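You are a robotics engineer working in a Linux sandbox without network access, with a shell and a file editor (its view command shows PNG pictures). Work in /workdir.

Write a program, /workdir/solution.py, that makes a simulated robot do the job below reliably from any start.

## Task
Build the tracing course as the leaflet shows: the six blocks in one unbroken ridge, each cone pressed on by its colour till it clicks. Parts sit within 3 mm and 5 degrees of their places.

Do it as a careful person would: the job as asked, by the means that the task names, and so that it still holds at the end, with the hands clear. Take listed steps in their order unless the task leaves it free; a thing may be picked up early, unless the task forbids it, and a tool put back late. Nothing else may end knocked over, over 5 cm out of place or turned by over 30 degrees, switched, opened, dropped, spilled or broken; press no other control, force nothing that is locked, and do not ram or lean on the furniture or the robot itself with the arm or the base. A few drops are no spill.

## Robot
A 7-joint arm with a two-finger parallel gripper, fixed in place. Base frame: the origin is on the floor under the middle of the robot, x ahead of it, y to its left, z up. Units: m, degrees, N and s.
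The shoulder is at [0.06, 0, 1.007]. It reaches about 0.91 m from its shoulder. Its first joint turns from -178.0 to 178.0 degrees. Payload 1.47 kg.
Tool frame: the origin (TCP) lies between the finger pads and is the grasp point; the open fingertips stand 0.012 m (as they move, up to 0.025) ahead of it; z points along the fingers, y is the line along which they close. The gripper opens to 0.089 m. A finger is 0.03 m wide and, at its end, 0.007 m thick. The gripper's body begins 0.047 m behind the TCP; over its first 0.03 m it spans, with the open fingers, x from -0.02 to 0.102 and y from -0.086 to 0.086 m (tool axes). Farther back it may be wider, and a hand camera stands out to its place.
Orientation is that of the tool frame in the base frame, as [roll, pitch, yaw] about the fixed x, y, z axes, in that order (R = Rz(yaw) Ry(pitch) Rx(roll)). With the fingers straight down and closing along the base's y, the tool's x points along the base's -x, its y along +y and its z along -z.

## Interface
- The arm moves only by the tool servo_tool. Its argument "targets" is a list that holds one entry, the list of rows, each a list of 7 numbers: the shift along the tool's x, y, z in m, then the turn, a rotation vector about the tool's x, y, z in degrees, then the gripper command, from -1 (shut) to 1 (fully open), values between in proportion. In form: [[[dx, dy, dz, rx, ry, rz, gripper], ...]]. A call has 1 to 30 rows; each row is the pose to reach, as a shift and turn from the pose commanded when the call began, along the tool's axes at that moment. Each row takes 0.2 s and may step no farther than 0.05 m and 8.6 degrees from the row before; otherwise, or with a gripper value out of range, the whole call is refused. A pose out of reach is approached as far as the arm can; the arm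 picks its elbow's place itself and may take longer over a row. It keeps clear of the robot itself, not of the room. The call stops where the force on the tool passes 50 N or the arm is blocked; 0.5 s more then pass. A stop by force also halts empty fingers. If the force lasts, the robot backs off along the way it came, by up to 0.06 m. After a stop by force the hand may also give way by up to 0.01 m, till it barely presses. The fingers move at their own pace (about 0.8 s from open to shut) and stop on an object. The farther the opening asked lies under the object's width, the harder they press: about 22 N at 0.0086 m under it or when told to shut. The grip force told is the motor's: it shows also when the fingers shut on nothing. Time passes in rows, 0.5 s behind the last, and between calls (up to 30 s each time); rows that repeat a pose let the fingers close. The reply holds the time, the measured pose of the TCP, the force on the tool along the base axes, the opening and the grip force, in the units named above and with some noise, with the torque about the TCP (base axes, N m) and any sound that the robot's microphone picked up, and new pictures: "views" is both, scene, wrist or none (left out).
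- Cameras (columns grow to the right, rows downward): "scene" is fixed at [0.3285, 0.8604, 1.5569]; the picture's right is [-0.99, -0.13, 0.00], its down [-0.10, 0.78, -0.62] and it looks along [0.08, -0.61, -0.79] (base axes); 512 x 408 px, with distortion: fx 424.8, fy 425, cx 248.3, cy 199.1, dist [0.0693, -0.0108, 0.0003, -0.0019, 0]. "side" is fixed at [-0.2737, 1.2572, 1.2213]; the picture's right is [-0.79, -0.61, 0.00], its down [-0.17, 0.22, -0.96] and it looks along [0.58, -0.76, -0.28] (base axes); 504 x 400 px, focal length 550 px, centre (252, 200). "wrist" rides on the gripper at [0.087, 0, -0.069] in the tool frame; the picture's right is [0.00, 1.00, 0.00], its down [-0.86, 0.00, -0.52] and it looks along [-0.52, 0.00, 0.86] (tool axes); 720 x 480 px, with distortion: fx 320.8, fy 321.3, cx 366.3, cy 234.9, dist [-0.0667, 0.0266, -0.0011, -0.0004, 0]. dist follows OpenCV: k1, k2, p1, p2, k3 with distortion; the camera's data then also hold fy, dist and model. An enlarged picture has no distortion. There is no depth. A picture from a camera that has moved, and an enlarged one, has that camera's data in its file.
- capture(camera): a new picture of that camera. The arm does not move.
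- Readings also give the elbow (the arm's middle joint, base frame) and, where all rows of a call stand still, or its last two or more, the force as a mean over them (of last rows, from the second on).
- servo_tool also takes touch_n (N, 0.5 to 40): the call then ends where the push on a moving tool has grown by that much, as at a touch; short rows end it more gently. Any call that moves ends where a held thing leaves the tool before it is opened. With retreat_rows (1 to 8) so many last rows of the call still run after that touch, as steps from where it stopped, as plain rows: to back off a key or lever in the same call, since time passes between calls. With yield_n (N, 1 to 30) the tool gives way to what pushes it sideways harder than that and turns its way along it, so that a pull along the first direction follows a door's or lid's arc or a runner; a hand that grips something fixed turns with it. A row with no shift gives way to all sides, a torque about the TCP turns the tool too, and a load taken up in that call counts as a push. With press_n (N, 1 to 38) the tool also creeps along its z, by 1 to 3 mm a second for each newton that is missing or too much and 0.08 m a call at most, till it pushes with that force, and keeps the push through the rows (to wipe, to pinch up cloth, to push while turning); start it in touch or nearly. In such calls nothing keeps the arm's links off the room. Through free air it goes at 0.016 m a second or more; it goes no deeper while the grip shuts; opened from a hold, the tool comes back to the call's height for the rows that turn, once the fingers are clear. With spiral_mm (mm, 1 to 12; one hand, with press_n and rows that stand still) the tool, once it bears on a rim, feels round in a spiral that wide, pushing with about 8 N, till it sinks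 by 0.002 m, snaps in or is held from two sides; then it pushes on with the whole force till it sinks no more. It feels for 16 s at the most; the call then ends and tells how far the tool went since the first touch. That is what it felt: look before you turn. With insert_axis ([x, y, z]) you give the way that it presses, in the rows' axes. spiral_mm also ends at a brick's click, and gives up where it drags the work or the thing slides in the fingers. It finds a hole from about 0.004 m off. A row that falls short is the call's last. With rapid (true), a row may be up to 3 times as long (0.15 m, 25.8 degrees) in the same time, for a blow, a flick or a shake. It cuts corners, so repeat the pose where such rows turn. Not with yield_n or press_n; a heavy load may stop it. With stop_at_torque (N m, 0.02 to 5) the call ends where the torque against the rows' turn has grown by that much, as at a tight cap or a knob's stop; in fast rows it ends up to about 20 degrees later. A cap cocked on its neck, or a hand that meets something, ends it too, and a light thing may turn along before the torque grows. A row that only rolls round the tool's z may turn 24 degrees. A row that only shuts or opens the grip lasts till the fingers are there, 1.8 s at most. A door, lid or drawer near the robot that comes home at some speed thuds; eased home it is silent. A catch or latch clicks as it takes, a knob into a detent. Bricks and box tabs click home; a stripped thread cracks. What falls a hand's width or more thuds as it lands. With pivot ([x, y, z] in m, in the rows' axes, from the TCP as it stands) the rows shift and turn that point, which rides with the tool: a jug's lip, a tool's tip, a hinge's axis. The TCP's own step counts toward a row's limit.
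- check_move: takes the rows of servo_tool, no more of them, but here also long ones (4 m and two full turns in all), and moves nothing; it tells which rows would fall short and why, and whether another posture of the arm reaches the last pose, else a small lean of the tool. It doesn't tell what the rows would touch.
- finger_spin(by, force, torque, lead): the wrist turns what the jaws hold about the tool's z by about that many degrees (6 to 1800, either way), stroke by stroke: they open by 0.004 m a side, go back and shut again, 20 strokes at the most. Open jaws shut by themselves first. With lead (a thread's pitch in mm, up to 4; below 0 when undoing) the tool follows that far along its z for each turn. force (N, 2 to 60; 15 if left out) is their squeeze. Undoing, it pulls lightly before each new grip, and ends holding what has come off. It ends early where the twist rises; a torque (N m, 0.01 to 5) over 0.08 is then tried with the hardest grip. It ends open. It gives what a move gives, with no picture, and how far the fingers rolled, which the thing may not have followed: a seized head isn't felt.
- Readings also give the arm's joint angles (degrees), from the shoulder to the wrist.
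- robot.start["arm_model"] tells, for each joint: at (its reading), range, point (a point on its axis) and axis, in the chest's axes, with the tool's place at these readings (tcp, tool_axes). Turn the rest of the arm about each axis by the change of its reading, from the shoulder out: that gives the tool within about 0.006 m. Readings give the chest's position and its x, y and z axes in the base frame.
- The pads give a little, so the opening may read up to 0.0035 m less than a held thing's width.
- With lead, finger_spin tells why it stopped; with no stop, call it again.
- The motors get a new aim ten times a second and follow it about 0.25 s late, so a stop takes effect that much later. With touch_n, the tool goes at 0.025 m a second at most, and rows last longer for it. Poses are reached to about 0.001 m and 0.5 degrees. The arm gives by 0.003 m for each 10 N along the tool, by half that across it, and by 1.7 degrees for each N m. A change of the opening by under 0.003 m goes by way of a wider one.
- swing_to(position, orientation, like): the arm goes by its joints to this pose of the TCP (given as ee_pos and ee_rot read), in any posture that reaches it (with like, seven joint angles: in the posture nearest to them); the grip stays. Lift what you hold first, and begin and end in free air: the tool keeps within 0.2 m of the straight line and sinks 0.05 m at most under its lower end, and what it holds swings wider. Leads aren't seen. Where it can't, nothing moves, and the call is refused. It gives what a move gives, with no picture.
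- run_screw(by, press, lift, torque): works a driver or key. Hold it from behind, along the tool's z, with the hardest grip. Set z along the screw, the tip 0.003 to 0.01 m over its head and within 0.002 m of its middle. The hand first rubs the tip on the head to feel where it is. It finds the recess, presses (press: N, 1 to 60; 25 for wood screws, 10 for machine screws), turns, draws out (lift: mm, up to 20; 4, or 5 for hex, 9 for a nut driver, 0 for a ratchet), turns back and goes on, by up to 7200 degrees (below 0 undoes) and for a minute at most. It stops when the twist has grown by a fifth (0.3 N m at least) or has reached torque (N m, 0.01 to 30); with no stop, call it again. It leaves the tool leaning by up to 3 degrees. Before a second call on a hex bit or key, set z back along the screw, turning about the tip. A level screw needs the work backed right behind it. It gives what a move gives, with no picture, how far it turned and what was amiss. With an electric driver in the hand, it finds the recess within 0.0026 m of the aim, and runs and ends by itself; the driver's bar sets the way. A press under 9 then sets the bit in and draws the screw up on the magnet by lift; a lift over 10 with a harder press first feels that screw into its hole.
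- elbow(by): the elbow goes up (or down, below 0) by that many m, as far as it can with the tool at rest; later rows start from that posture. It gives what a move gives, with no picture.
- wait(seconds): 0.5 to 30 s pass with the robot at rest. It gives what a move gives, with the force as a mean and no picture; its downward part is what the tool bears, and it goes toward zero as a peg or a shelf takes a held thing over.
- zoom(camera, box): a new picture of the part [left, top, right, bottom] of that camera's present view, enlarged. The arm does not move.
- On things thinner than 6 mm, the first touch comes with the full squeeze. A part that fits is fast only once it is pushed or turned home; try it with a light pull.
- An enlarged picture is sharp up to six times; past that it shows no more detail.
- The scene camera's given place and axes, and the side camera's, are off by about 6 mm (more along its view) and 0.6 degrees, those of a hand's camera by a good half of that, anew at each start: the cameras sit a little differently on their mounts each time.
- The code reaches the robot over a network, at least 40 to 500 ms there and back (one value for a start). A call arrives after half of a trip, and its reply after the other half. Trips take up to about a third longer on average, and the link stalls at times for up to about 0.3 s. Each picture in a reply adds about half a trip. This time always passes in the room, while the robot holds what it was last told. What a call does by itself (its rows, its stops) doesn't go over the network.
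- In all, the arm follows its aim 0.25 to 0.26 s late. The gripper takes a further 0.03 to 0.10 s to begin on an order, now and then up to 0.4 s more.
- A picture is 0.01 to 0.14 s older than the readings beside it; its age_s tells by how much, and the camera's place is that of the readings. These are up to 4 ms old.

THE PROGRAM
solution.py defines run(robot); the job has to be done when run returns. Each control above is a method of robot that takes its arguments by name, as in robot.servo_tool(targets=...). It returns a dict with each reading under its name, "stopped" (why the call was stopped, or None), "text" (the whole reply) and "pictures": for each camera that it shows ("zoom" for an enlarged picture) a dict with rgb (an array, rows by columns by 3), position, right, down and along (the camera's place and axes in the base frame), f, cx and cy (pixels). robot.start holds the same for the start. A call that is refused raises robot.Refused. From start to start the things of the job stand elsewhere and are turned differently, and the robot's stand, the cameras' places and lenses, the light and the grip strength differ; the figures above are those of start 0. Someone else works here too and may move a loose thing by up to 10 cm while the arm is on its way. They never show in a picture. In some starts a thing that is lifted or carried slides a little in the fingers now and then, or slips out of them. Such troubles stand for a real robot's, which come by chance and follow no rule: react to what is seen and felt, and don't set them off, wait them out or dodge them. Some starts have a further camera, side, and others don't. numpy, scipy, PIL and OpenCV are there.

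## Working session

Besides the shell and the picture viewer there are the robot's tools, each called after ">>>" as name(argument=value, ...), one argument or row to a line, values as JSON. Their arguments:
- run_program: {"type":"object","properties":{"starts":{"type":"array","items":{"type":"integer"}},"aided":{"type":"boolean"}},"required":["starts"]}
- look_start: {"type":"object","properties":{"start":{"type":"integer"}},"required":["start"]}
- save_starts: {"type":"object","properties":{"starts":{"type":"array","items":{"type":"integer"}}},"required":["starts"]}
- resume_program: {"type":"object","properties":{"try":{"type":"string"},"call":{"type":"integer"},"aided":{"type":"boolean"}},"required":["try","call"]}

Start 0 reads:
time_s: 0.0
ee_pos: [0.1318, 0.4121, 1.078]
ee_rot: [180.0, 0.0, 180.0]
contact_force: [0.7, -0.2, 0.1]
torque: [0.0, 0.0, 0.03]
finger_gap: 0.089
grasp_force: 0.0
joint angles: [80.0, -11.8, 0.1, 111.2, 0.0, 80.5, -99.9]
elbow: [0.0608, -0.0094, 1.3061]
chest position: [0.0003, -0.0001, 1.0072]
chest axes: [[1.0, 0.0004, 0.0], [-0.0004, 1.0, 0.0], [0.0, 0.0, 1.0]]
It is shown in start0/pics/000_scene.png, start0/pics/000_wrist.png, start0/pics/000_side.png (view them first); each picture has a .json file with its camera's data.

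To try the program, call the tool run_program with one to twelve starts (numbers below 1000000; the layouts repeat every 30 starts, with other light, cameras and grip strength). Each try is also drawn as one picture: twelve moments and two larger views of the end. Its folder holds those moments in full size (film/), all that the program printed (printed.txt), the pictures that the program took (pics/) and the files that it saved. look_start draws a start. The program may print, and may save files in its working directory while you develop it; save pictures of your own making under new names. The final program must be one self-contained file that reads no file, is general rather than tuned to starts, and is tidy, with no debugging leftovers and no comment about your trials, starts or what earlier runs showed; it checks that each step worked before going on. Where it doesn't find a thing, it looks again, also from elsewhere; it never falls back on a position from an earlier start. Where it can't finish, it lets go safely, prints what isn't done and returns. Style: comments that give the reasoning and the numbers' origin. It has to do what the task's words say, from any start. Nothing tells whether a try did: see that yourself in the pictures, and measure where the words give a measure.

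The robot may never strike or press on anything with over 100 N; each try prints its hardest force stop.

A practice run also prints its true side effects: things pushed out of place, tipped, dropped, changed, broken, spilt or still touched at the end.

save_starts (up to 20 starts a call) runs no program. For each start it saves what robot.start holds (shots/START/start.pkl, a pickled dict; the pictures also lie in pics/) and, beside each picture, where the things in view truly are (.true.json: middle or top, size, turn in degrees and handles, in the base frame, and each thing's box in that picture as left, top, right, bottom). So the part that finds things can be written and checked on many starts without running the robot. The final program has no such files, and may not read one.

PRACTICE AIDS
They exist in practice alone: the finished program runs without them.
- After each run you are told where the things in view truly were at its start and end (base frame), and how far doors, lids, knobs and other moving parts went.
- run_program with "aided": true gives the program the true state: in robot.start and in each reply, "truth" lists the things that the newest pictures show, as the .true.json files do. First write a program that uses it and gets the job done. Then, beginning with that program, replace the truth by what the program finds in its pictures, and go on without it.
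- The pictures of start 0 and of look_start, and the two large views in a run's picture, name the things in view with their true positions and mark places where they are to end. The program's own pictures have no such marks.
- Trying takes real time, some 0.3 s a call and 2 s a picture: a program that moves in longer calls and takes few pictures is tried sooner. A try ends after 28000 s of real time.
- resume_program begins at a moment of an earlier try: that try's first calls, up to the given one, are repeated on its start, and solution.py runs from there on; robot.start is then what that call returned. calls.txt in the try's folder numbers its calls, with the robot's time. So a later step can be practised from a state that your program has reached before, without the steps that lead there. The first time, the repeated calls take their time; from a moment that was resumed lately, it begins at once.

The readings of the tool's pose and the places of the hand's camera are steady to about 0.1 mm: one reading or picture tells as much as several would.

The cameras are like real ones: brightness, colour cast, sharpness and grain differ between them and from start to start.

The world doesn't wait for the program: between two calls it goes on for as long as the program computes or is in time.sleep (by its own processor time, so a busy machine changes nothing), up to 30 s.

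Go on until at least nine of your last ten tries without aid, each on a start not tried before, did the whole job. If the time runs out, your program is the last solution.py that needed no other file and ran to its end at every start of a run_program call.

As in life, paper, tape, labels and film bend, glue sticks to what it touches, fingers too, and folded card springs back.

```bash
cd /workdir; ls -laR . | head -50; cat start0/pics/*.json; nproc; free -g; python3 -c "import cv2, scipy, numpy, sys; print(cv2.__version__, scipy.__version__, numpy.__version__, sys.version)"
```

```text
.:
total 16
drwxr-xr-x  4 agent agent 4096 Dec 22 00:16 .
drwxr-xr-x 22 root  root  4096 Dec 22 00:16 ..
drwxr-xr-x  2 agent agent 4096 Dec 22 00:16 pics
drwxr-xr-x  3 agent agent 4096 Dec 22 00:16 start0

./pics:
total 8
drwxr-xr-x 2 agent agent 4096 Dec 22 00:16 .
drwxr-xr-x 4 agent agent 4096 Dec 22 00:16 ..

./start0:
total 12
drwxr-xr-x 3 agent agent 4096 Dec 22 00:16 .
drwxr-xr-x 4 agent agent 4096 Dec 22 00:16 ..
drwxr-xr-x 2 agent agent 4096 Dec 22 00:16 pics

./start0/pics:
total 1012
drwxr-xr-x 2 agent agent   4096 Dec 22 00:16 .
drwxr-xr-x 3 agent agent   4096 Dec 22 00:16 ..
-rw-r--r-- 1 agent agent    276 Jan  1  1970 000_scene.json
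-rw-r--r-- 1 agent agent 289420 Jan  1  1970 000_scene.png
-rw-r--r-- 1 agent agent    200 Jan  1  1970 000_side.json
-rw-r--r-- 1 agent agent 293399 Jan  1  1970 000_side.png
-rw-r--r-- 1 agent agent    273 Jan  1  1970 000_wrist.json
-rw-r--r-- 1 agent agent 426378 Jan  1  1970 000_wrist.png
{"position": [0.3285, 0.8604, 1.5569], "right": [-0.9915, -0.13, 0.0], "down": [-0.1022, 0.7798, -0.6177], "along": [0.0803, -0.6124, -0.7864], "f": 424.8, "cx": 248.3, "cy": 199.1, "fy": 425.0, "dist": [0.0693, -0.0108, 0.0003, -0.0019, 0], "model": "radial", "age_s": 0.102}{"position": [-0.2737, 1.2572, 1.2213], "right": [-0.7933, -0.6088, 0.0], "down": [-0.1708, 0.2226, -0.9598], "along": [0.5844, -0.7615, -0.2806], "f": 549.5, "cx": 252.0, "cy": 200.0, "age_s": 0.057}{"position": [0.0452, 0.4114, 1.1474], "right": [-0.0002, 1.0, -0.0001], "down": [0.8555, 0.0001, 0.5179], "along": [0.5179, 0.0, -0.8555], "f": 320.8, "cx": 366.3, "cy": 234.9, "fy": 321.3, "dist": [-0.0667, 0.0266, -0.0011, -0.0004, 0], "model": "radial", "age_s": 0.048}2
               total        used        free      shared  buff/cache   available
Mem:               3           0           3           0           0           3
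Swap:              0           0           0
4.12.0 1.16.1 2.3.5 3.13.15 (main, Aug  5 2026, 12:25:43) [GCC 15.3.0]
```

View /workdir/start0/pics/000_scene.png

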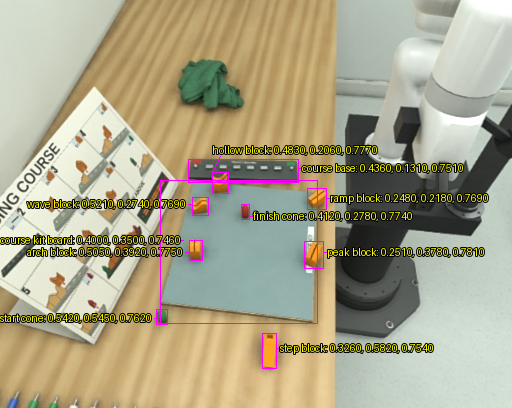

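View /workdir/start0/pics/000_wrist.png

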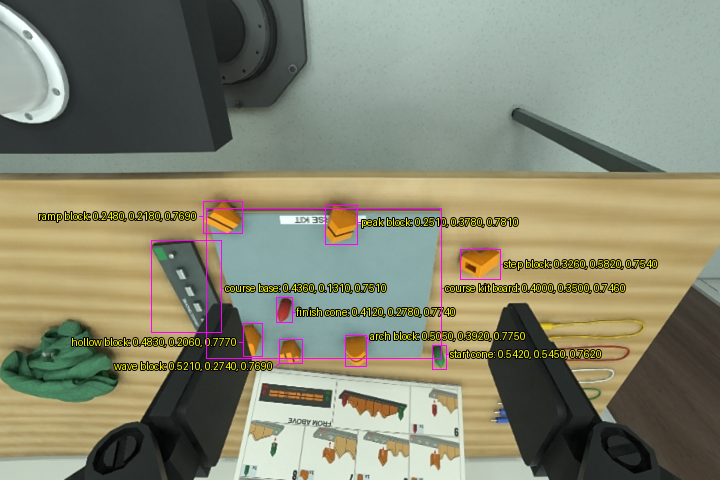

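View /workdir/start0/pics/000_side.png

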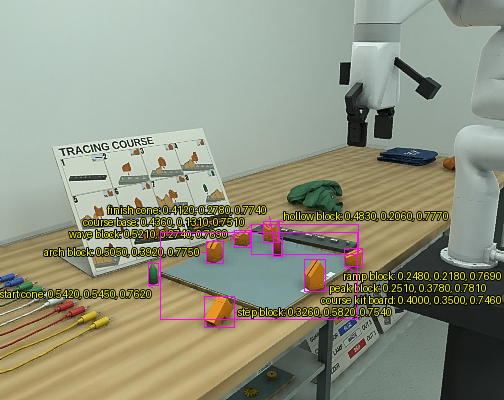

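>>> save_starts(
  starts=[0,1,2,3,4,5,6,7,8,9,10,11,12,13,14,15,16,17,18,19],
)

```text
shots/0: start.pkl, pics/000_scene.true.json, pics/000_wrist.true.json, pics/000_side.true.json
shots/1: start.pkl, pics/000_scene.true.json, pics/000_wrist.true.json, pics/000_side.true.json
shots/2: start.pkl, pics/000_scene.true.json, pics/000_wrist.true.json, pics/000_side.true.json
shots/3: start.pkl, pics/000_scene.true.json, pics/000_wrist.true.json, pics/000_side.true.json
shots/4: start.pkl, pics/000_scene.true.json, pics/000_wrist.true.json, pics/000_side.true.json
shots/5: start.pkl, pics/000_scene.true.json, pics/000_wrist.true.json, pics/000_side.true.json
shots/6: start.pkl, pics/000_scene.true.json, pics/000_wrist.true.json, pics/000_side.true.json
shots/7: start.pkl, pics/000_scene.true.json, pics/000_wrist.true.json, pics/000_side.true.json
shots/8: start.pkl, pics/000_scene.true.json, pics/000_wrist.true.json, pics/000_side.true.json
shots/9: start.pkl, pics/000_scene.true.json, pics/000_wrist.true.json, pics/000_side.true.json
shots/10: start.pkl, pics/000_scene.true.json, pics/000_wrist.true.json, pics/000_side.true.json
shots/11: start.pkl, pics/000_scene.true.json, pics/000_wrist.true.json, pics/000_side.true.json
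shots/12: start.pkl, pics/000_scene.true.json, pics/000_wrist.true.json, pics/000_side.true.json
shots/13: start.pkl, pics/000_scene.true.json, pics/000_wrist.true.json, pics/000_side.true.json
shots/14: start.pkl, pics/000_scene.true.json, pics/000_wrist.true.json, pics/000_side.true.json
shots/15: start.pkl, pics/000_scene.true.json, pics/000_wrist.true.json, pics/000_side.true.json
shots/16: start.pkl, pics/000_scene.true.json, pics/000_wrist.true.json, pics/000_side.true.json
shots/17: start.pkl, pics/000_scene.true.json, pics/000_wrist.true.json, pics/000_side.true.json
shots/18: start.pkl, pics/000_scene.true.json, pics/000_wrist.true.json, pics/000_side.true.json
shots/19: start.pkl, pics/000_scene.true.json, pics/000_wrist.true.json, pics/000_side.true.json
```

```bash
cd /workdir; ls -R shots/0; cat shots/0/pics/000_scene.true.json; echo; python3 -c "
import pickle
s=pickle.load(open('shots/0/start.pkl','rb'))
for k,v in s.items():
    if k=='pictures':
        for c,p in v.items(): print(c,{a:(b if a!='rgb' else b.shape) for a,b in p.items()})
    else: print(k,':',v)
"
```

```text
shots/0:
pics
start.pkl

shots/0/pics:
000_scene.json
000_scene.png
000_scene.true.json
000_side.json
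000_side.png
000_side.true.json
000_wrist.json
000_wrist.png
000_wrist.true.json
{"time_s": 0.0, "things": [{"name": "course base", "centre": [0.436, 0.131, 0.751], "size": [0.276, 0.064, 0.022], "yaw": 6.0, "tilt": 0, "foot_top_z": [0.74, 0.762], "box": [188, 159, 298, 182]}, {"name": "ramp block", "centre": [0.248, 0.218, 0.769], "size": [0.034, 0.022, 0.034], "yaw": -143.0, "tilt": 0, "foot_top_z": [0.752, 0.786], "box": [307, 188, 326, 209]}, {"name": "arch block", "centre": [0.505, 0.392, 0.775], "size": [0.034, 0.022, 0.045], "yaw": -82.0, "tilt": 0, "foot_top_z": [0.752, 0.797], "box": [189, 240, 202, 260]}, {"name": "step block", "centre": [0.326, 0.582, 0.754], "size": [0.034, 0.022, 0.05], "yaw": 93.0, "tilt": 130, "foot_top_z": [0.725, 0.783], "box": [262, 333, 276, 368]}, {"name": "hollow block", "centre": [0.483, 0.206, 0.777], "size": [0.034, 0.022, 0.05], "yaw": 18.0, "tilt": 0, "foot_top_z": [0.752, 0.802], "box": [212, 172, 228, 193]}, {"name": "peak block", "centre": [0.251, 0.378, 0.781], "size": [0.034, 0.022, 0.058], "yaw": 66.0, "tilt": 0, "foot_top_z": [0.752, 0.81], "box": [304, 241, 323, 268]}, {"name": "wave block", "centre": [0.521, 0.274, 0.769], "size": [0.034, 0.022, 0.034], "yaw": 17.0, "tilt": 0, "foot_top_z": [0.752, 0.785], "box": [192, 197, 208, 215]}, {"name": "start cone", "centre": [0.542, 0.545, 0.762], "size": [0.019, 0.019, 0.044], "yaw": -115.0, "tilt": 0, "foot_top_z": [0.74, 0.784], "box": [156, 309, 167, 324]}, {"name": "finish cone", "centre": [0.412, 0.278, 0.774], "size": [0.019, 0.019, 0.044], "yaw": -16.0, "tilt": 0, "foot_top_z": [0.752, 0.796], "box": [241, 204, 249, 219]}, {"name": "course kit board", "centre": [0.4, 0.35, 0.746], "size": [0.33, 0.31, 0.012], "yaw": -90.0, "tilt": 0, "foot_top_z": [0.74, 0.752], "box":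 [160, 180, 317, 323]}]}
stopped : None
text : time_s: 0.0
ee_pos: [0.1318, 0.4121, 1.078]
ee_rot: [180.0, 0.0, 180.0]
contact_force: [0.7, -0.2, 0.1]
torque: [0.0, 0.0, 0.03]
finger_gap: 0.089
grasp_force: 0.0
joint angles: [80.0, -11.8, 0.1, 111.2, 0.0, 80.5, -99.9]
elbow: [0.0608, -0.0094, 1.3061]
chest position: [0.0003, -0.0001, 1.0072]
chest axes: [[1.0, 0.0004, 0.0], [-0.0004, 1.0, 0.0], [0.0, 0.0, 1.0]]
time_s : 0.0
ee_pos : [0.1318, 0.4121, 1.078]
ee_rot : [180.0, 0.0, 180.0]
contact_force : [0.7, -0.2, 0.1]
torque : [0.0, 0.0, 0.03]
finger_gap : 0.089
grasp_force : 0.0
joint angles : [80.0, -11.8, 0.1, 111.2, 0.0, 80.5, -99.9]
elbow : [0.0608, -0.0094, 1.3061]
chest position : [0.0003, -0.0001, 1.0072]
chest axes : [[1.0, 0.0004, 0.0], [-0.0004, 1.0, 0.0], [0.0, 0.0, 1.0]]
scene {'position': array([0.3285, 0.8604, 1.5569]), 'right': array([-0.9915, -0.13  ,  0.    ]), 'down': array([-0.1022,  0.7798, -0.6177]), 'along': array([ 0.0803, -0.6124, -0.7864]), 'f': 424.8, 'cx': 248.3, 'cy': 199.1, 'fy': 425.0, 'dist': array([ 0.0693, -0.0108,  0.0003, -0.0019,  0.    ]), 'model': 'radial', 'age_s': 0.102, 'rgb': (408, 512, 3)}
wrist {'position': array([0.0452, 0.4114, 1.1474]), 'right': array([-2.e-04,  1.e+00, -1.e-04]), 'down': array([8.555e-01, 1.000e-04, 5.179e-01]), 'along': array([ 0.5179,  0.    , -0.8555]), 'f': 320.8, 'cx': 366.3, 'cy': 234.9, 'fy': 321.3, 'dist': array([-0.0667,  0.0266, -0.0011, -0.0004,  0.    ]), 'model': 'radial', 'age_s': 0.048, 'rgb': (480, 720, 3)}
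side {'position': array([-0.2737,  1.2572,  1.2213]), 'right': array([-0.7933, -0.6088,  0.    ]), 'down': array([-0.1708,  0.2226, -0.9598]), 'along': array([ 0.5844, -0.7615, -0.2806]), 'f': 549.5, 'cx': 252.0, 'cy': 200.0, 'age_s': 0.057, 'rgb': (400, 504, 3)}
arm_model : {'at': [80.01, -11.76, 0.09, 111.22, 0.01, 80.54, -99.93], 'range': [[-175.0, 175.0], [-116.0, 118.0], [-175.0, 175.0], [-3.0, 181.0], [-175.0, 175.0], [-95.0, 178.0], [-175.0, 175.0]], 'point': [[0.06, 0.0, 0.0], [0.06, 0.0, 0.0], [0.0496, -0.0588, 0.2868], [0.0585, -0.0082, 0.2975], [0.1188, 0.3372, 0.3177], [0.1188, 0.3372, 0.3177], [0.1318, 0.412, 0.2207]], 'axis': [[0.0, 0.0, 1.0], [-0.9848, 0.1734, 0.0], [-0.0354, -0.2008, 0.979], [-0.9851, 0.172, -0.0003], [0.1697, 0.9717, -0.1643], [-0.9851, 0.172, -0.0001], [0.0001, 0.0001, -1.0]], 'slides': [False, False, False, False, False, False, False], 'tcp': [0.1318, 0.412, 0.0709], 'tool_axes': [[-1.0, -0.0004, -0.0001], [-0.0004, 1.0, 0.0001], [0.0001, 0.0001, -1.0]]}
```

>>> save_starts(
  starts=[20,21,22,23,24,25,26,27,28,29],
)

```text
shots/20: start.pkl, pics/000_scene.true.json, pics/000_wrist.true.json, pics/000_side.true.json
shots/21: start.pkl, pics/000_scene.true.json, pics/000_wrist.true.json, pics/000_side.true.json
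shots/22: start.pkl, pics/000_scene.true.json, pics/000_wrist.true.json, pics/000_side.true.json
shots/23: start.pkl, pics/000_scene.true.json, pics/000_wrist.true.json, pics/000_side.true.json
shots/24: start.pkl, pics/000_scene.true.json, pics/000_wrist.true.json, pics/000_side.true.json
shots/25: start.pkl, pics/000_scene.true.json, pics/000_wrist.true.json, pics/000_side.true.json
shots/26: start.pkl, pics/000_scene.true.json, pics/000_wrist.true.json, pics/000_side.true.json
shots/27: start.pkl, pics/000_scene.true.json, pics/000_wrist.true.json, pics/000_side.true.json
shots/28: start.pkl, pics/000_scene.true.json, pics/000_wrist.true.json, pics/000_side.true.json
shots/29: start.pkl, pics/000_scene.true.json, pics/000_wrist.true.json, pics/000_side.true.json
```

```bash
cd /workdir; mkdir -p w; python3 -c "
import json,pickle,numpy as np,cv2
for i in range(30):
    s=pickle.load(open(f'shots/{i}/start.pkl','rb'))
    print('---',i,s['ee_pos'],s['ee_rot'],s['joint angles'],s['chest position'],list(s['pictures']))
    T={}
    for c in s['pictures']:
        for t in json.load(open(f'shots/{i}/pics/000_{c}.true.json'))['things']: T[t['name']]=t
    for n,t in T.items(): print('   ',n,t['centre'],t['size'],t['yaw'],t['tilt'],t['foot_top_z'], {k:v for k,v in t.items() if k not in ('name','centre','size','yaw','tilt','foot_top_z','box')})
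"
```

```text
--- 0 [0.1318, 0.4121, 1.078] [180.0, 0.0, 180.0] [80.0, -11.8, 0.1, 111.2, 0.0, 80.5, -99.9] [0.0003, -0.0001, 1.0072] ['scene', 'wrist', 'side']
    course base [0.436, 0.131, 0.751] [0.276, 0.064, 0.022] 6.0 0 [0.74, 0.762] {}
    ramp block [0.248, 0.218, 0.769] [0.034, 0.022, 0.034] -143.0 0 [0.752, 0.786] {}
    arch block [0.505, 0.392, 0.775] [0.034, 0.022, 0.045] -82.0 0 [0.752, 0.797] {}
    step block [0.326, 0.582, 0.754] [0.034, 0.022, 0.05] 93.0 130 [0.725, 0.783] {}
    hollow block [0.483, 0.206, 0.777] [0.034, 0.022, 0.05] 18.0 0 [0.752, 0.802] {}
    peak block [0.251, 0.378, 0.781] [0.034, 0.022, 0.058] 66.0 0 [0.752, 0.81] {}
    wave block [0.521, 0.274, 0.769] [0.034, 0.022, 0.034] 17.0 0 [0.752, 0.785] {}
    start cone [0.542, 0.545, 0.762] [0.019, 0.019, 0.044] -115.0 0 [0.74, 0.784] {}
    finish cone [0.412, 0.278, 0.774] [0.019, 0.019, 0.044] -16.0 0 [0.752, 0.796] {}
    course kit board [0.4, 0.35, 0.746] [0.33, 0.31, 0.012] -90.0 0 [0.74, 0.752] {}
--- 1 [0.3699, 0.1268, 1.1002] [180.0, 0.0, 180.0] [70.5, -35.2, -33.4, 120.1, -18.5, 90.3, -138.0] [-0.0002, -0.0001, 1.007] ['scene', 'wrist', 'side']
    course base [0.497, 0.405, 0.763] [0.276, 0.064, 0.022] -94.0 0 [0.752, 0.774] {}
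    ramp block [0.34, 0.289, 0.769] [0.034, 0.022, 0.034] -67.0 0 [0.752, 0.786] {}
    arch block [0.605, 0.439, 0.775] [0.034, 0.022, 0.045] -86.0 0 [0.752, 0.797] {}
    step block [0.394, 0.619, 0.751] [0.034, 0.022, 0.05] -65.0 90 [0.74, 0.762] {}
    hollow block [0.639, 0.317, 0.777] [0.034, 0.022, 0.05] -57.0 0 [0.752, 0.802] {}
    peak block [0.364, 0.478, 0.781] [0.034, 0.022, 0.058] 91.0 0 [0.752, 0.81] {}
    wave block [0.674, 0.362, 0.757] [0.034, 0.022, 0.034] 91.0 0 [0.74, 0.773] {}
    start cone [0.564, 0.504, 0.774] [0.019, 0.019, 0.044] 158.0 0 [0.752, 0.796] {}
    finish cone [0.346, 0.357, 0.774] [0.019, 0.019, 0.044] 85.0 0 [0.752, 0.796] {}
--- 2 [0.3739, 0.119, 1.0933] [-180.0, 0.0, -180.0] [72.6, -36.8, -35.9, 121.1, -20.5, 90.1, -137.5] [-0.0001, 0.0001, 1.007] ['scene', 'wrist', 'side']
    course base [0.477, 0.529, 0.762] [0.276, 0.064, 0.022] 95.0 1 [0.749, 0.774] {}
    ramp block [0.424, 0.205, 0.757] [0.034, 0.022, 0.034] 176.0 0 [0.74, 0.774] {}
    arch block [0.56, 0.457, 0.775] [0.034, 0.022, 0.045] -80.0 0 [0.752, 0.797] {}
    step block [0.357, 0.545, 0.777] [0.034, 0.022, 0.05] -82.0 0 [0.752, 0.802] {}
    hollow block [0.518, 0.207, 0.765] [0.034, 0.022, 0.05] 161.0 0 [0.74, 0.79] {}
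    peak block [0.386, 0.488, 0.781] [0.034, 0.022, 0.058] -17.0 0 [0.752, 0.81] {}
    wave block [0.606, 0.292, 0.769] [0.034, 0.022, 0.034] 112.0 0 [0.752, 0.785] {}
    start cone [0.579, 0.537, 0.774] [0.019, 0.019, 0.044] 136.0 0 [0.752, 0.796] {}
    finish cone [0.31, 0.364, 0.774] [0.019, 0.019, 0.044] 40.0 0 [0.752, 0.796] {}
--- 3 [0.2117, -0.4833, 1.0671] [-180.0, 0.0, -179.9] [-72.1, 5.4, -0.5, 94.1, 0.0, 80.5, 107.3] [-0.0001, -0.0001, 1.0069] ['scene', 'wrist', 'side']
    course base [0.289, -0.36, 0.763] [0.276, 0.064, 0.022] 178.0 0 [0.752, 0.774] {}
    ramp block [0.083, -0.337, 0.757] [0.034, 0.022, 0.034] 60.0 0 [0.74, 0.774] {}
    arch block [0.327, -0.467, 0.775] [0.034, 0.022, 0.045] -174.0 0 [0.752, 0.797] {}
    step block [0.356, -0.424, 0.777] [0.034, 0.022, 0.05] -168.0 0 [0.752, 0.802] {}
    hollow block [0.174, -0.5, 0.777] [0.034, 0.022, 0.05] 14.0 0 [0.752, 0.802] {}
    peak block [0.335, -0.254, 0.781] [0.034, 0.022, 0.058] 4.0 0 [0.752, 0.81] {}
    wave block [0.253, -0.5, 0.769] [0.034, 0.022, 0.034] 58.0 0 [0.752, 0.785] {}
    start cone [0.485, -0.456, 0.749] [0.019, 0.019, 0.044] 78.0 90 [0.736, 0.762] {}
    finish cone [0.221, -0.224, 0.774] [0.019, 0.019, 0.044] -17.0 0 [0.752, 0.796] {}
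    course leaflet [0.335, -0.649, 0.873] [0.42, 0.193, 0.265] -176.0 0 [0.74, 1.005] {}
    course kit board [0.289, -0.36, 0.746] [0.33, 0.31, 0.012] 178.0 0 [0.74, 0.752] {}
--- 4 [0.2535, -0.2951, 1.0519] [-180.0, 0.0, -180.0] [-56.9, -24.6, 0.1, 126.8, 0.0, 77.8, 123.2] [-0.0001, 0.0001, 1.0071] ['scene', 'wrist', 'side']
    course base [0.35, -0.35, 0.763] [0.276, 0.064, 0.022] -180.0 0 [0.752, 0.774] {}
    ramp block [0.159, -0.312, 0.751] [0.034, 0.022, 0.034] -93.0 90 [0.74, 0.762] {}
    arch block [0.392, -0.455, 0.775] [0.034, 0.022, 0.045] -172.0 0 [0.752, 0.797] {}
    step block [0.572, -0.335, 0.751] [0.034, 0.022, 0.05] 131.0 90 [0.74, 0.762] {}
    hollow block [0.162, -0.487, 0.77] [0.034, 0.022, 0.05] 177.0 23 [0.74, 0.799] {}
    peak block [0.392, -0.242, 0.781] [0.034, 0.022, 0.058] 6.0 0 [0.752, 0.81] {}
    wave block [0.254, -0.492, 0.769] [0.034, 0.022, 0.034] -60.0 0 [0.752, 0.785] {}
    start cone [0.459, -0.438, 0.774] [0.019, 0.019, 0.044] 97.0 0 [0.752, 0.796] {}
    finish cone [0.316, -0.2, 0.774] [0.019, 0.019, 0.044] 0.0 0 [0.752, 0.796] {}
    course kit board [0.35, -0.35, 0.746] [0.33, 0.31, 0.012] -180.0 0 [0.74, 0.752] {}
--- 5 [0.3759, -0.2698, 1.0729] [180.0, 0.0, -180.0] [-36.1, -12.4, -3.9, 112.6, -0.8, 79.8, 140.3] [0.0001, -0.0003, 1.0069] ['scene', 'wrist', 'side']
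    course base [0.573, -0.348, 0.762] [0.276, 0.064, 0.022] 5.0 1 [0.75, 0.774] {}
    ramp block [0.302, -0.299, 0.751] [0.034, 0.022, 0.034] -83.0 90 [0.74, 0.762] {}
    arch block [0.542, -0.455, 0.775] [0.034, 0.022, 0.045] -172.0 0 [0.752, 0.797] {}
    step block [0.662, -0.247, 0.777] [0.034, 0.022, 0.05] 178.0 0 [0.752, 0.802] {}
    hollow block [0.296, -0.463, 0.765] [0.034, 0.022, 0.05] 157.0 0 [0.74, 0.79] {}
    peak block [0.528, -0.173, 0.769] [0.034, 0.022, 0.058] 155.0 0 [0.74, 0.798] {}
    wave block [0.422, -0.455, 0.769] [0.034, 0.022, 0.034] 25.0 0 [0.752, 0.785] {}
    start cone [0.635, -0.528, 0.749] [0.019, 0.019, 0.044] 1.0 90 [0.738, 0.76] {}
    finish cone [0.422, -0.211, 0.774] [0.019, 0.019, 0.044] -134.0 0 [0.752, 0.796] {}
    course kit board [0.5, -0.35, 0.746] [0.33, 0.31, 0.012] -180.0 0 [0.74, 0.752] {}
--- 6 [0.2671, -0.3104, 1.0782] [-180.0, 0.0, -180.0] [-56.6, -20.5, 0.3, 119.1, 0.1, 81.4, 123.6] [0.0001, -0.0, 1.007] ['scene', 'wrist', 'side']
    course base [0.356, -0.353, 0.763] [0.276, 0.064, 0.022] -180.0 0 [0.752, 0.774] {}
    ramp block [0.152, -0.306, 0.751] [0.034, 0.022, 0.034] -90.0 90 [0.74, 0.762] {}
    arch block [0.398, -0.458, 0.775] [0.034, 0.022, 0.045] -172.0 0 [0.752, 0.797] {}
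    step block [0.492, -0.175, 0.751] [0.034, 0.022, 0.05] -76.0 90 [0.74, 0.762] {}
    hollow block [0.134, -0.392, 0.765] [0.034, 0.022, 0.05] -144.0 0 [0.74, 0.79] {}
    peak block [0.442, -0.252, 0.781] [0.034, 0.022, 0.058] -82.0 0 [0.752, 0.81] {}
    wave block [0.295, -0.489, 0.769] [0.034, 0.022, 0.034] -104.0 0 [0.752, 0.785] {}
    start cone [0.479, -0.451, 0.774] [0.019, 0.019, 0.044] -101.0 0 [0.752, 0.796] {}
    finish cone [0.336, -0.271, 0.774] [0.019, 0.019, 0.044] -163.0 0 [0.752, 0.796] {}
    course kit board [0.356, -0.353, 0.746] [0.33, 0.31, 0.012] -180.0 0 [0.74, 0.752] {}
    course leaflet [0.338, -0.66, 0.873] [0.42, 0.193, 0.265] 180.0 0 [0.74, 1.005] {}
--- 7 [0.2756, 0.4064, 0.998] [180.0, 0.0, -180.0] [61.3, -2.9, 0.8, 115.1, 0.0, 67.8, -118.0] [0.0001, -0.0001, 1.0069] ['scene', 'wrist', 'side']
    course base [0.474, 0.256, 0.761] [0.276, 0.064, 0.022] -85.0 1 [0.748, 0.774] {}
    ramp block [0.342, 0.281, 0.769] [0.034, 0.022, 0.034] -44.0 0 [0.752, 0.786] {}
    arch block [0.598, 0.45, 0.775] [0.034, 0.022, 0.045] -81.0 0 [0.752, 0.797] {}
    step block [0.415, 0.565, 0.777] [0.034, 0.022, 0.05] 15.0 0 [0.752, 0.802] {}
    hollow block [0.566, 0.29, 0.777] [0.034, 0.022, 0.05] -34.0 0 [0.752, 0.802] {}
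    peak block [0.311, 0.497, 0.773] [0.034, 0.022, 0.058] 161.0 23 [0.74, 0.807] {}
    wave block [0.6, 0.366, 0.769] [0.034, 0.022, 0.034] -93.0 0 [0.752, 0.785] {}
    start cone [0.521, 0.52, 0.774] [0.019, 0.019, 0.044] 61.0 0 [0.752, 0.796] {}
    finish cone [0.357, 0.357, 0.774] [0.019, 0.019, 0.044] 94.0 0 [0.752, 0.796] {}
    course kit board [0.494, 0.405, 0.746] [0.33, 0.31, 0.012] -89.0 0 [0.74, 0.752] {}
--- 8 [0.4337, -0.2957, 1.0888] [-180.0, 0.0, 180.0] [-37.8, -0.3, -0.6, 97.2, 0.0, 83.0, 141.7] [0.0001, 0.0001, 1.0069] ['scene', 'wrist', 'side']
    course base [0.437, -0.328, 0.762] [0.276, 0.064, 0.022] 9.0 1 [0.749, 0.774] {}
    ramp block [0.287, -0.174, 0.757] [0.034, 0.022, 0.034] -91.0 0 [0.74, 0.774] {}
    arch block [0.392, -0.455, 0.775] [0.034, 0.022, 0.045] -172.0 0 [0.752, 0.797] {}
    step block [0.462, -0.224, 0.777] [0.034, 0.022, 0.05] 58.0 0 [0.752, 0.802] {}
    hollow block [0.259, -0.397, 0.777] [0.034, 0.022, 0.05] 61.0 0 [0.752, 0.802] {}
    peak block [0.375, -0.203, 0.781] [0.034, 0.022, 0.058] 113.0 0 [0.752, 0.81] {}
    wave block [0.331, -0.53, 0.751] [0.034, 0.022, 0.034] -26.0 90 [0.74, 0.762] {}
    start cone [0.509, -0.43, 0.774] [0.019, 0.019, 0.044] -25.0 0 [0.752, 0.796] {}
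    finish cone [0.322, -0.206, 0.774] [0.019, 0.019, 0.044] -170.0 0 [0.752, 0.796] {}
    course kit board [0.35, -0.35, 0.746] [0.33, 0.31, 0.012] -180.0 0 [0.74, 0.752] {}
--- 9 [0.2099, 0.4664, 1.0582] [-180.0, 0.0, 180.0] [71.1, 2.0, 1.1, 99.6, 0.0, 78.4, -107.8] [-0.0, 0.0003, 1.007] ['scene', 'wrist', 'side']
    course base [0.457, 0.415, 0.763] [0.276, 0.064, 0.022] -76.0 0 [0.752, 0.774] {}
    ramp block [0.349, 0.235, 0.757] [0.034, 0.022, 0.034] 171.0 0 [0.74, 0.774] {}
    arch block [0.563, 0.496, 0.775] [0.034, 0.022, 0.045] -83.0 0 [0.752, 0.797] {}
    step block [0.355, 0.578, 0.777] [0.034, 0.022, 0.05] -97.0 0 [0.752, 0.802] {}
    hollow block [0.603, 0.339, 0.777] [0.034, 0.022, 0.05] 7.0 0 [0.752, 0.802] {}
    peak block [0.253, 0.494, 0.757] [0.034, 0.022, 0.058] -170.0 90 [0.74, 0.774] {}
    wave block [0.601, 0.416, 0.769] [0.034, 0.022, 0.034] -103.0 0 [0.752, 0.785] {}
    start cone [0.491, 0.585, 0.774] [0.019, 0.019, 0.044] -146.0 0 [0.752, 0.796] {}
    finish cone [0.278, 0.385, 0.762] [0.019, 0.019, 0.044] -27.0 0 [0.74, 0.784] {}
    course kit board [0.458, 0.456, 0.746] [0.33, 0.31, 0.012] -91.0 0 [0.74, 0.752] {}
--- 10 [0.1306, -0.3474, 1.097] [180.0, 0.0, 180.0] [-77.3, -23.6, -0.9, 118.6, -0.4, 85.0, 101.9] [-0.0001, -0.0001, 1.007] ['scene', 'wrist', 'side']
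    course base [0.306, -0.349, 0.761] [0.276, 0.064, 0.022] 161.0 4 [0.739, 0.782] {}
    ramp block [0.262, -0.21, 0.757] [0.034, 0.022, 0.034] -14.0 0 [0.74, 0.774] {}
    arch block [0.521, -0.442, 0.775] [0.034, 0.022, 0.045] -169.0 0 [0.752, 0.797] {}
    step block [0.618, -0.216, 0.777] [0.034, 0.022, 0.05] -81.0 0 [0.752, 0.802] {}
    hollow block [0.341, -0.497, 0.777] [0.034, 0.022, 0.05] -143.0 0 [0.752, 0.802] {}
    peak block [0.488, -0.299, 0.781] [0.034, 0.022, 0.058] -61.0 0 [0.752, 0.81] {}
    wave block [0.423, -0.473, 0.769] [0.034, 0.022, 0.034] -77.0 0 [0.752, 0.785] {}
    start cone [0.54, -0.48, 0.774] [0.019, 0.019, 0.044] 34.0 0 [0.752, 0.796] {}
    finish cone [0.38, -0.178, 0.762] [0.019, 0.019, 0.044] -29.0 0 [0.74, 0.784] {}Traceback (most recent call last):
  File "<string>", line 9, in <module>
    for n,t in T.items(): print('   ',n,t['centre'],t['size'],t['yaw'],t['tilt'],t['foot_top_z'], {k:v for k,v in t.items() if k not in ('name','centre','size','yaw','tilt','foot_top_z','box')})
                                                    ~^^^^^^^^
KeyError: 'size'
```

```bash
cd /workdir; python3 -c "
import json,pickle,numpy as np,cv2
for i in range(10,30):
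    s=pickle.load(open(f'shots/{i}/start.pkl','rb'))
    print('---',i,s['ee_pos'],s['joint angles'],list(s['pictures']))
    T={}
    for c in s['pictures']:
        for t in json.load(open(f'shots/{i}/pics/000_{c}.true.json'))['things']: T[t['name']]=t
    for n,t in T.items(): 
        if 'size' in t: print('   ',n,t['centre'],t['yaw'],t['tilt'],t['foot_top_z'])
        else: print('   ',t)
"
```

```text
--- 10 [0.1306, -0.3474, 1.097] [-77.3, -23.6, -0.9, 118.6, -0.4, 85.0, 101.9] ['scene', 'wrist', 'side']
    course base [0.306, -0.349, 0.761] 161.0 4 [0.739, 0.782]
    ramp block [0.262, -0.21, 0.757] -14.0 0 [0.74, 0.774]
    arch block [0.521, -0.442, 0.775] -169.0 0 [0.752, 0.797]
    step block [0.618, -0.216, 0.777] -81.0 0 [0.752, 0.802]
    hollow block [0.341, -0.497, 0.777] -143.0 0 [0.752, 0.802]
    peak block [0.488, -0.299, 0.781] -61.0 0 [0.752, 0.81]
    wave block [0.423, -0.473, 0.769] -77.0 0 [0.752, 0.785]
    start cone [0.54, -0.48, 0.774] 34.0 0 [0.752, 0.796]
    finish cone [0.38, -0.178, 0.762] -29.0 0 [0.74, 0.784]
    {'name': 'green t-shirt', 'centre': [-0.093, -0.54, 0.765], 'corners': [[-0.03, -0.422, 0.745], [-0.234, -0.58, 0.75], [-0.165, -0.639, 0.749], [0.014, -0.518, 0.758]], 'top_z': 0.813, 'box': [283, 202, 341, 234]}
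--- 11 [0.4614, 0.0037, 1.0013] [82.0, -43.3, -63.1, 123.4, -38.2, 81.8, -146.7] ['scene', 'wrist', 'side']
    course base [0.368, 0.514, 0.757] -150.0 4 [0.739, 0.775]
    ramp block [0.52, 0.113, 0.757] 105.0 0 [0.74, 0.774]
    arch block [0.56, 0.457, 0.775] -40.0 0 [0.752, 0.797]
    step block [0.41, 0.387, 0.777] -130.0 0 [0.752, 0.802]
    hollow block [0.717, 0.264, 0.751] -122.0 90 [0.74, 0.762]
    peak block [0.33, 0.267, 0.769] -5.0 0 [0.74, 0.798]
    wave block [0.58, 0.373, 0.769] -99.0 0 [0.752, 0.785]
    start cone [0.527, 0.542, 0.774] -53.0 0 [0.752, 0.796]
    finish cone [0.476, 0.181, 0.774] 65.0 0 [0.752, 0.796]
    course kit board [0.51, 0.356, 0.746] -48.0 0 [0.74, 0.752]
--- 12 [0.1469, 0.5081, 1.0279] [80.0, 7.2, 0.4, 98.3, 0.0, 74.6, -99.7] ['scene', 'wrist', 'side']
    course base [0.4, 0.5, 0.763] -90.0 0 [0.752, 0.774]
    ramp block [0.27, 0.387, 0.769] 30.0 0 [0.752, 0.786]
    arch block [0.505, 0.542, 0.775] -82.0 0 [0.752, 0.797]
    step block [0.357, 0.685, 0.765] 86.0 0 [0.74, 0.79]
    hollow block [0.488, 0.31, 0.765] 87.0 0 [0.74, 0.79]
    peak block [0.312, 0.613, 0.781] -123.0 0 [0.752, 0.81]
    wave block [0.51, 0.428, 0.769] -18.0 0 [0.752, 0.785]
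    start cone [0.462, 0.65, 0.774] 105.0 0 [0.752, 0.796]
    finish cone [0.231, 0.446, 0.762] -179.0 0 [0.74, 0.784]
    course kit board [0.4, 0.5, 0.746] -90.0 0 [0.74, 0.752]
--- 13 [0.3891, -0.3656, 1.0473] [-71.8, 2.7, 24.5, 100.9, -1.1, 76.7, 132.9] ['scene', 'wrist', 'side']
    course base [0.432, -0.355, 0.763] 179.0 0 [0.752, 0.774]
    ramp block [0.265, -0.181, 0.757] -159.0 0 [0.74, 0.774]
    arch block [0.471, -0.461, 0.775] -173.0 0 [0.752, 0.797]
    step block [0.532, -0.213, 0.777] 180.0 0 [0.752, 0.802]
    hollow block [0.299, -0.485, 0.777] 19.0 0 [0.752, 0.802]
    peak block [0.462, -0.205, 0.781] -89.0 0 [0.752, 0.81]
    wave block [0.36, -0.457, 0.769] -147.0 0 [0.752, 0.785]
    start cone [0.528, -0.504, 0.774] 77.0 0 [0.752, 0.796]
    finish cone [0.432, -0.179, 0.762] -8.0 0 [0.74, 0.784]
    course kit board [0.432, -0.355, 0.746] 179.0 0 [0.74, 0.752]
    course leaflet [0.556, -0.671, 0.873] -176.0 0 [0.74, 1.005]
--- 14 [0.1372, -0.4235, 0.9951] [-78.4, -8.5, -1.2, 121.5, -0.2, 66.9, 100.5] ['scene', 'wrist', 'side']
    course base [0.317, -0.329, 0.762] -18.0 1 [0.75, 0.774]
    ramp block [0.264, -0.212, 0.769] 50.0 0 [0.752, 0.786]
    arch block [0.417, -0.452, 0.775] -176.0 0 [0.752, 0.797]
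    step block [0.568, -0.386, 0.765] -160.0 0 [0.74, 0.79]
    hollow block [0.216, -0.44, 0.777] -90.0 0 [0.752, 0.802]
    peak block [0.526, -0.228, 0.781] 133.0 0 [0.752, 0.81]
    wave block [0.316, -0.492, 0.769] 41.0 0 [0.752, 0.785]
    start cone [0.53, -0.441, 0.774] 87.0 0 [0.752, 0.796]
    finish cone [0.375, -0.195, 0.774] -58.0 0 [0.752, 0.796]
    course kit board [0.383, -0.345, 0.746] 176.0 0 [0.74, 0.752]
    {'name': 'green t-shirt', 'centre': [-0.143, -0.54, 0.765], 'corners': [[-0.08, -0.422, 0.745], [-0.284, -0.58, 0.75], [-0.215, -0.639, 0.749], [-0.036, -0.518, 0.758]], 'top_z': 0.813, 'box': [157, 185, 239, 221]}
--- 15 [0.1473, 0.3787, 1.0045] [77.5, -16.9, -0.5, 128.0, -0.2, 68.8, -102.9] ['scene', 'wrist', 'side']
    course base [0.487, 0.603, 0.751] 178.0 0 [0.74, 0.762]
    ramp block [0.411, 0.305, 0.769] 75.0 0 [0.752, 0.786]
    arch block [0.555, 0.442, 0.775] -82.0 0 [0.752, 0.797]
    step block [0.304, 0.556, 0.777] 83.0 0 [0.752, 0.802]
    hollow block [0.554, 0.189, 0.751] 163.0 90 [0.74, 0.762]
    peak block [0.275, 0.477, 0.769] -88.0 0 [0.74, 0.798]
    wave block [0.487, 0.392, 0.769] 145.0 0 [0.752, 0.785]
    start cone [0.49, 0.495, 0.774] 82.0 0 [0.752, 0.796]
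    finish cone [0.275, 0.378, 0.762] 1.0 0 [0.74, 0.784]
    course kit board [0.45, 0.399, 0.746] -90.0 0 [0.74, 0.752]
--- 16 [0.4855, -0.021, 1.0383] [83.9, -39.6, -65.6, 113.8, -35.7, 86.0, -152.7] ['scene', 'wrist', 'side']
    course base [0.464, 0.382, 0.763] -92.0 0 [0.752, 0.774]
    ramp block [0.276, 0.195, 0.757] 14.0 90 [0.74, 0.774]
    arch block [0.559, 0.39, 0.775] -80.0 0 [0.752, 0.797]
    step block [0.358, 0.545, 0.757] -112.0 90 [0.74, 0.774]
    hollow block [0.567, 0.159, 0.751] -84.0 90 [0.74, 0.762]
    peak block [0.392, 0.385, 0.781] 92.0 0 [0.752, 0.81]
    wave block [0.589, 0.313, 0.769] -118.0 0 [0.752, 0.785]
    start cone [0.598, 0.534, 0.762] -137.0 0 [0.74, 0.784]
    finish cone [0.378, 0.265, 0.774] 72.0 0 [0.752, 0.796]
    {'name': 'green t-shirt', 'centre': [0.64, -0.193, 0.765], 'corners': [[0.522, -0.13, 0.745], [0.68, -0.334, 0.75], [0.739, -0.264, 0.749], [0.618, -0.086, 0.758]], 'top_z': 0.813, 'box': [256, 176, 328, 215]}
--- 17 [0.3149, -0.2969, 1.0065] [-48.8, -16.4, -0.5, 127.3, -0.1, 69.1, 130.8] ['scene', 'wrist', 'side']
    course base [0.403, -0.327, 0.762] 1.0 1 [0.749, 0.774]
    ramp block [0.171, -0.229, 0.769] 127.0 0 [0.752, 0.786]
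    arch block [0.368, -0.457, 0.775] -173.0 0 [0.752, 0.797]
    step block [0.477, -0.258, 0.777] -92.0 0 [0.752, 0.802]
    hollow block [0.114, -0.54, 0.751] 138.0 90 [0.74, 0.762]
    peak block [0.386, -0.248, 0.781] -59.0 0 [0.752, 0.81]
    wave block [0.232, -0.416, 0.769] -115.0 0 [0.752, 0.785]
    start cone [0.448, -0.438, 0.774] -107.0 0 [0.752, 0.796]
    finish cone [0.274, -0.206, 0.774] -98.0 0 [0.752, 0.796]
    course kit board [0.327, -0.351, 0.746] 179.0 0 [0.74, 0.752]
    course leaflet [0.387, -0.655, 0.873] 176.0 0 [0.74, 1.005]
--- 18 [0.4581, -0.0667, 1.0263] [-95.2, -47.0, 62.0, 119.1, 40.3, 88.2, 135.3] ['scene', 'wrist', 'side']
    course base [0.35, -0.336, 0.763] 179.0 0 [0.752, 0.774]
    ramp block [0.089, -0.309, 0.757] -25.0 0 [0.74, 0.774]
    arch block [0.39, -0.442, 0.775] -173.0 0 [0.752, 0.797]
    step block [0.489, -0.267, 0.777] 148.0 0 [0.752, 0.802]
    hollow block [0.191, -0.485, 0.777] -46.0 0 [0.752, 0.802]
    peak block [0.384, -0.203, 0.781] 162.0 0 [0.752, 0.81]
    wave block [0.342, -0.471, 0.769] -78.0 0 [0.752, 0.785]
    start cone [0.47, -0.395, 0.774] 104.0 0 [0.752, 0.796]
    finish cone [0.28, -0.196, 0.774] -168.0 0 [0.752, 0.796]
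    course kit board [0.35, -0.336, 0.746] 179.0 0 [0.74, 0.752]
--- 19 [0.3855, 0.2446, 1.0654] [45.8, -14.1, -7.7, 115.4, -1.9, 78.6, -141.4] ['scene', 'wrist', 'side']
    course base [0.535, 0.403, 0.762] 90.0 1 [0.749, 0.774]
    ramp block [0.454, 0.179, 0.769] -38.0 0 [0.752, 0.786]
    arch block [0.603, 0.348, 0.775] -81.0 0 [0.752, 0.797]
    step block [0.419, 0.395, 0.777] -79.0 0 [0.752, 0.802]
    hollow block [0.538, 0.088, 0.765] -25.0 0 [0.74, 0.79]
    peak block [0.371, 0.321, 0.781] -67.0 0 [0.752, 0.81]
    wave block [0.63, 0.212, 0.769] -68.0 0 [0.752, 0.785]
    start cone [0.608, 0.426, 0.774] -89.0 0 [0.752, 0.796]
    finish cone [0.315, 0.252, 0.749] -99.0 90 [0.738, 0.76]
    course kit board [0.499, 0.304, 0.746] -89.0 0 [0.74, 0.752]
--- 20 [0.4604, 0.047, 1.0287] [90.0, -44.3, -61.5, 119.2, -37.9, 86.7, -140.1] ['scene', 'wrist', 'side']
    course base [0.446, 0.304, 0.763] 79.0 0 [0.752, 0.774]
    ramp block [0.314, 0.244, 0.769] 149.0 0 [0.752, 0.786]
    arch block [0.555, 0.392, 0.775] -82.0 0 [0.752, 0.797]
    step block [0.356, 0.539, 0.765] -11.0 0 [0.74, 0.79]
    hollow block [0.603, 0.261, 0.777] -156.0 0 [0.752, 0.802]
    peak block [0.296, 0.433, 0.781] -74.0 0 [0.752, 0.81]
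    wave block [0.593, 0.34, 0.769] 56.0 0 [0.752, 0.785]
    start cone [0.514, 0.561, 0.762] -104.0 0 [0.74, 0.784]
    finish cone [0.307, 0.309, 0.774] -150.0 0 [0.752, 0.796]
    {'name': 'green t-shirt', 'centre': [0.64, -0.193, 0.765], 'corners': [[0.522, -0.13, 0.745], [0.68, -0.334, 0.75], [0.739, -0.264, 0.749], [0.618, -0.086, 0.758]], 'top_z': 0.813, 'box': [404, 325, 504, 400]}
    course kit board [0.45, 0.35, 0.746] -90.0 0 [0.74, 0.752]
--- 21 [0.0281, 0.3612, 1.0672] [94.9, -22.7, 0.2, 122.7, 0.1, 79.9, -85.0] ['scene', 'wrist', 'side']
    course base [0.462, 0.398, 0.762] 88.0 0 [0.75, 0.774]
    ramp block [0.277, 0.377, 0.757] 98.0 0 [0.74, 0.774]
    arch block [0.555, 0.492, 0.775] -82.0 0 [0.752, 0.797]
    step block [0.432, 0.665, 0.757] -77.0 90 [0.74, 0.774]
    hollow block [0.594, 0.331, 0.777] -179.0 0 [0.752, 0.802]
    peak block [0.328, 0.515, 0.781] -152.0 0 [0.752, 0.81]
    wave block [0.604, 0.477, 0.769] 61.0 0 [0.752, 0.785]
    start cone [0.48, 0.64, 0.762] -10.0 0 [0.74, 0.784]
    finish cone [0.307, 0.423, 0.774] -16.0 0 [0.752, 0.796]
--- 22 [0.4162, -0.1374, 1.0263] [-36.0, -19.2, 12.9, 126.0, 4.4, 72.8, 154.9] ['scene', 'wrist', 'side']
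    course base [0.3, -0.35, 0.763] -180.0 0 [0.752, 0.774]
    ramp block [0.18, -0.42, 0.769] 167.0 0 [0.752, 0.786]
    arch block [0.342, -0.455, 0.775] -172.0 0 [0.752, 0.797]
    step block [0.426, -0.266, 0.777] -72.0 0 [0.752, 0.802]
    hollow block [0.104, -0.487, 0.765] 19.0 0 [0.74, 0.79]
    peak block [0.357, -0.26, 0.781] 67.0 0 [0.752, 0.81]
    wave block [0.299, -0.528, 0.762] -79.0 21 [0.74, 0.784]
    start cone [0.42, -0.462, 0.774] -180.0 0 [0.752, 0.796]
    finish cone [0.282, -0.269, 0.774] 9.0 0 [0.752, 0.796]
    course kit board [0.3, -0.35, 0.746] -180.0 0 [0.74, 0.752]
--- 23 [0.2873, -0.2984, 1.0514] [-52.6, -20.2, -0.1, 123.3, 0.0, 77.0, 127.3] ['scene', 'wrist', 'side']
    course base [0.098, -0.343, 0.759] 16.0 3 [0.74, 0.778]
    ramp block [0.103, -0.172, 0.751] 50.0 90 [0.74, 0.762]
    arch block [0.342, -0.455, 0.775] -172.0 0 [0.752, 0.797]
    step block [0.433, -0.174, 0.765] -98.0 0 [0.74, 0.79]
    hollow block [0.102, -0.496, 0.751] 120.0 90 [0.74, 0.762]
    peak block [0.32, -0.292, 0.781] -14.0 0 [0.752, 0.81]
    wave block [0.271, -0.453, 0.769] -55.0 0 [0.752, 0.785]
    start cone [0.426, -0.337, 0.774] 38.0 0 [0.752, 0.796]
    finish cone [0.207, -0.163, 0.762] -111.0 0 [0.74, 0.784]
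    course kit board [0.3, -0.35, 0.746] 180.0 0 [0.74, 0.752]
    course leaflet [0.338, -0.672, 0.873] -173.0 0 [0.74, 1.005]
--- 24 [0.258, -0.2512, 1.0756] [-52.4, -30.9, 0.4, 127.6, 0.2, 83.3, 128.0] ['scene', 'wrist', 'side']
    course base [0.346, -0.345, 0.761] -165.0 1 [0.748, 0.775]
    ramp block [0.415, -0.239, 0.769] 91.0 0 [0.752, 0.786]
    arch block [0.542, -0.455, 0.775] -172.0 0 [0.752, 0.797]
    step block [0.634, -0.212, 0.777] -40.0 0 [0.752, 0.802]
    hollow block [0.329, -0.527, 0.76] -9.0 71 [0.74, 0.779]
    peak block [0.542, -0.242, 0.781] 6.0 0 [0.752, 0.81]
    wave block [0.454, -0.504, 0.769] -21.0 0 [0.752, 0.785]
    start cone [0.69, -0.442, 0.762] -100.0 0 [0.74, 0.784]
    finish cone [0.482, -0.197, 0.774] 74.0 0 [0.752, 0.796]
    course kit board [0.5, -0.35, 0.746] 180.0 0 [0.74, 0.752]
--- 25 [0.3755, 0.3308, 1.0767] [46.0, -4.3, 0.3, 103.7, 0.0, 80.6, -133.7] ['scene', 'wrist', 'side']
    course base [0.45, 0.4, 0.763] -90.0 0 [0.752, 0.774]
    ramp block [0.345, 0.278, 0.769] 85.0 0 [0.752, 0.786]
    arch block [0.555, 0.442, 0.775] -82.0 0 [0.752, 0.797]
    step block [0.359, 0.598, 0.765] 34.0 0 [0.74, 0.79]
    hollow block [0.556, 0.31, 0.777] -104.0 0 [0.752, 0.802]
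    peak block [0.391, 0.51, 0.781] 93.0 0 [0.752, 0.81]
    wave block [0.632, 0.335, 0.751] 86.0 90 [0.74, 0.762]
    start cone [0.628, 0.597, 0.749] -4.0 90 [0.736, 0.762]
    finish cone [0.518, 0.377, 0.774] -41.0 0 [0.752, 0.796]
    course kit board [0.45, 0.4, 0.746] -90.0 0 [0.74, 0.752]
--- 26 [0.4591, -0.0606, 1.0524] [-95.2, -46.5, 60.2, 115.2, 39.1, 91.9, 136.5] ['scene', 'wrist', 'side']
    course base [0.43, 0.28, 0.762] -98.0 1 [0.75, 0.774]
    ramp block [0.293, 0.242, 0.769] -14.0 0 [0.752, 0.786]
    arch block [0.549, 0.397, 0.775] -81.0 0 [0.752, 0.797]
    step block [0.353, 0.581, 0.754] 83.0 130 [0.725, 0.783]
    hollow block [0.646, 0.2, 0.757] -63.0 90 [0.74, 0.774]
    peak block [0.324, 0.381, 0.781] 173.0 0 [0.752, 0.81]
    wave block [0.601, 0.333, 0.769] -34.0 0 [0.752, 0.785]
    start cone [0.44, 0.547, 0.749] -2.0 90 [0.738, 0.76]
    finish cone [0.267, 0.285, 0.749] -91.0 90 [0.736, 0.762]
    {'name': 'green t-shirt', 'centre': [0.64, -0.193, 0.765], 'corners': [[0.522, -0.13, 0.745], [0.68, -0.334, 0.75], [0.739, -0.264, 0.749], [0.618, -0.086, 0.758]], 'top_z': 0.813, 'box': [201, 143, 269, 180]}
--- 27 [0.3526, 0.2997, 1.0968] [43.1, -11.4, 2.2, 107.8, 0.4, 83.5, -134.8] ['scene', 'wrist', 'side']
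    course base [0.464, 0.29, 0.763] -93.0 0 [0.752, 0.774]
    ramp block [0.344, 0.109, 0.751] -179.0 90 [0.74, 0.762]
    arch block [0.571, 0.326, 0.775] -85.0 0 [0.752, 0.797]
    step block [0.364, 0.456, 0.777] 86.0 0 [0.752, 0.802]
    hollow block [0.572, 0.132, 0.777] -72.0 0 [0.752, 0.802]
    peak block [0.379, 0.4, 0.781] -1.0 0 [0.752, 0.81]
    wave block [0.581, 0.206, 0.769] -99.0 0 [0.752, 0.785]
    start cone [0.517, 0.497, 0.762] -132.0 0 [0.74, 0.784]
    finish cone [0.316, 0.21, 0.774] 129.0 0 [0.752, 0.796]
    course kit board [0.464, 0.29, 0.746] -93.0 0 [0.74, 0.752]
--- 28 [0.2667, 0.2613, 1.0171] [51.3, -28.3, 0.3, 135.3, 0.1, 73.0, -128.5] ['scene', 'wrist', 'side']
    course base [0.45, 0.381, 0.762] -95.0 1 [0.749, 0.774]
    ramp block [0.292, 0.326, 0.769] -28.0 0 [0.752, 0.786]
    arch block [0.537, 0.502, 0.775] -79.0 0 [0.752, 0.797]
    step block [0.356, 0.663, 0.765] 87.0 0 [0.74, 0.79]
    hollow block [0.57, 0.365, 0.777] -43.0 0 [0.752, 0.802]
    peak block [0.292, 0.51, 0.781] -152.0 0 [0.752, 0.81]
    wave block [0.618, 0.461, 0.751] -55.0 90 [0.74, 0.762]
    start cone [0.444, 0.633, 0.762] 138.0 0 [0.74, 0.784]
    finish cone [0.317, 0.417, 0.774] 141.0 0 [0.752, 0.796]
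    course kit board [0.434, 0.456, 0.746] -87.0 0 [0.74, 0.752]
--- 29 [0.2514, 0.4325, 0.9937] [64.0, -0.3, 2.1, 112.8, 0.0, 67.5, -113.9] ['scene', 'wrist', 'side']
    course base [0.455, 0.427, 0.763] -90.0 0 [0.752, 0.774]
    ramp block [0.312, 0.293, 0.769] -151.0 0 [0.752, 0.786]
    arch block [0.56, 0.468, 0.775] -82.0 0 [0.752, 0.797]
    step block [0.329, 0.643, 0.765] 147.0 0 [0.74, 0.79]
    hollow block [0.475, 0.241, 0.765] 70.0 0 [0.74, 0.79]
    peak block [0.398, 0.469, 0.781] -86.0 0 [0.752, 0.81]
    wave block [0.583, 0.378, 0.769] -163.0 0 [0.752, 0.785]
    start cone [0.492, 0.591, 0.774] 92.0 0 [0.752, 0.796]
    finish cone [0.276, 0.404, 0.749] 73.0 90 [0.736, 0.762]
    course kit board [0.455, 0.427, 0.746] -90.0 0 [0.74, 0.752]
```

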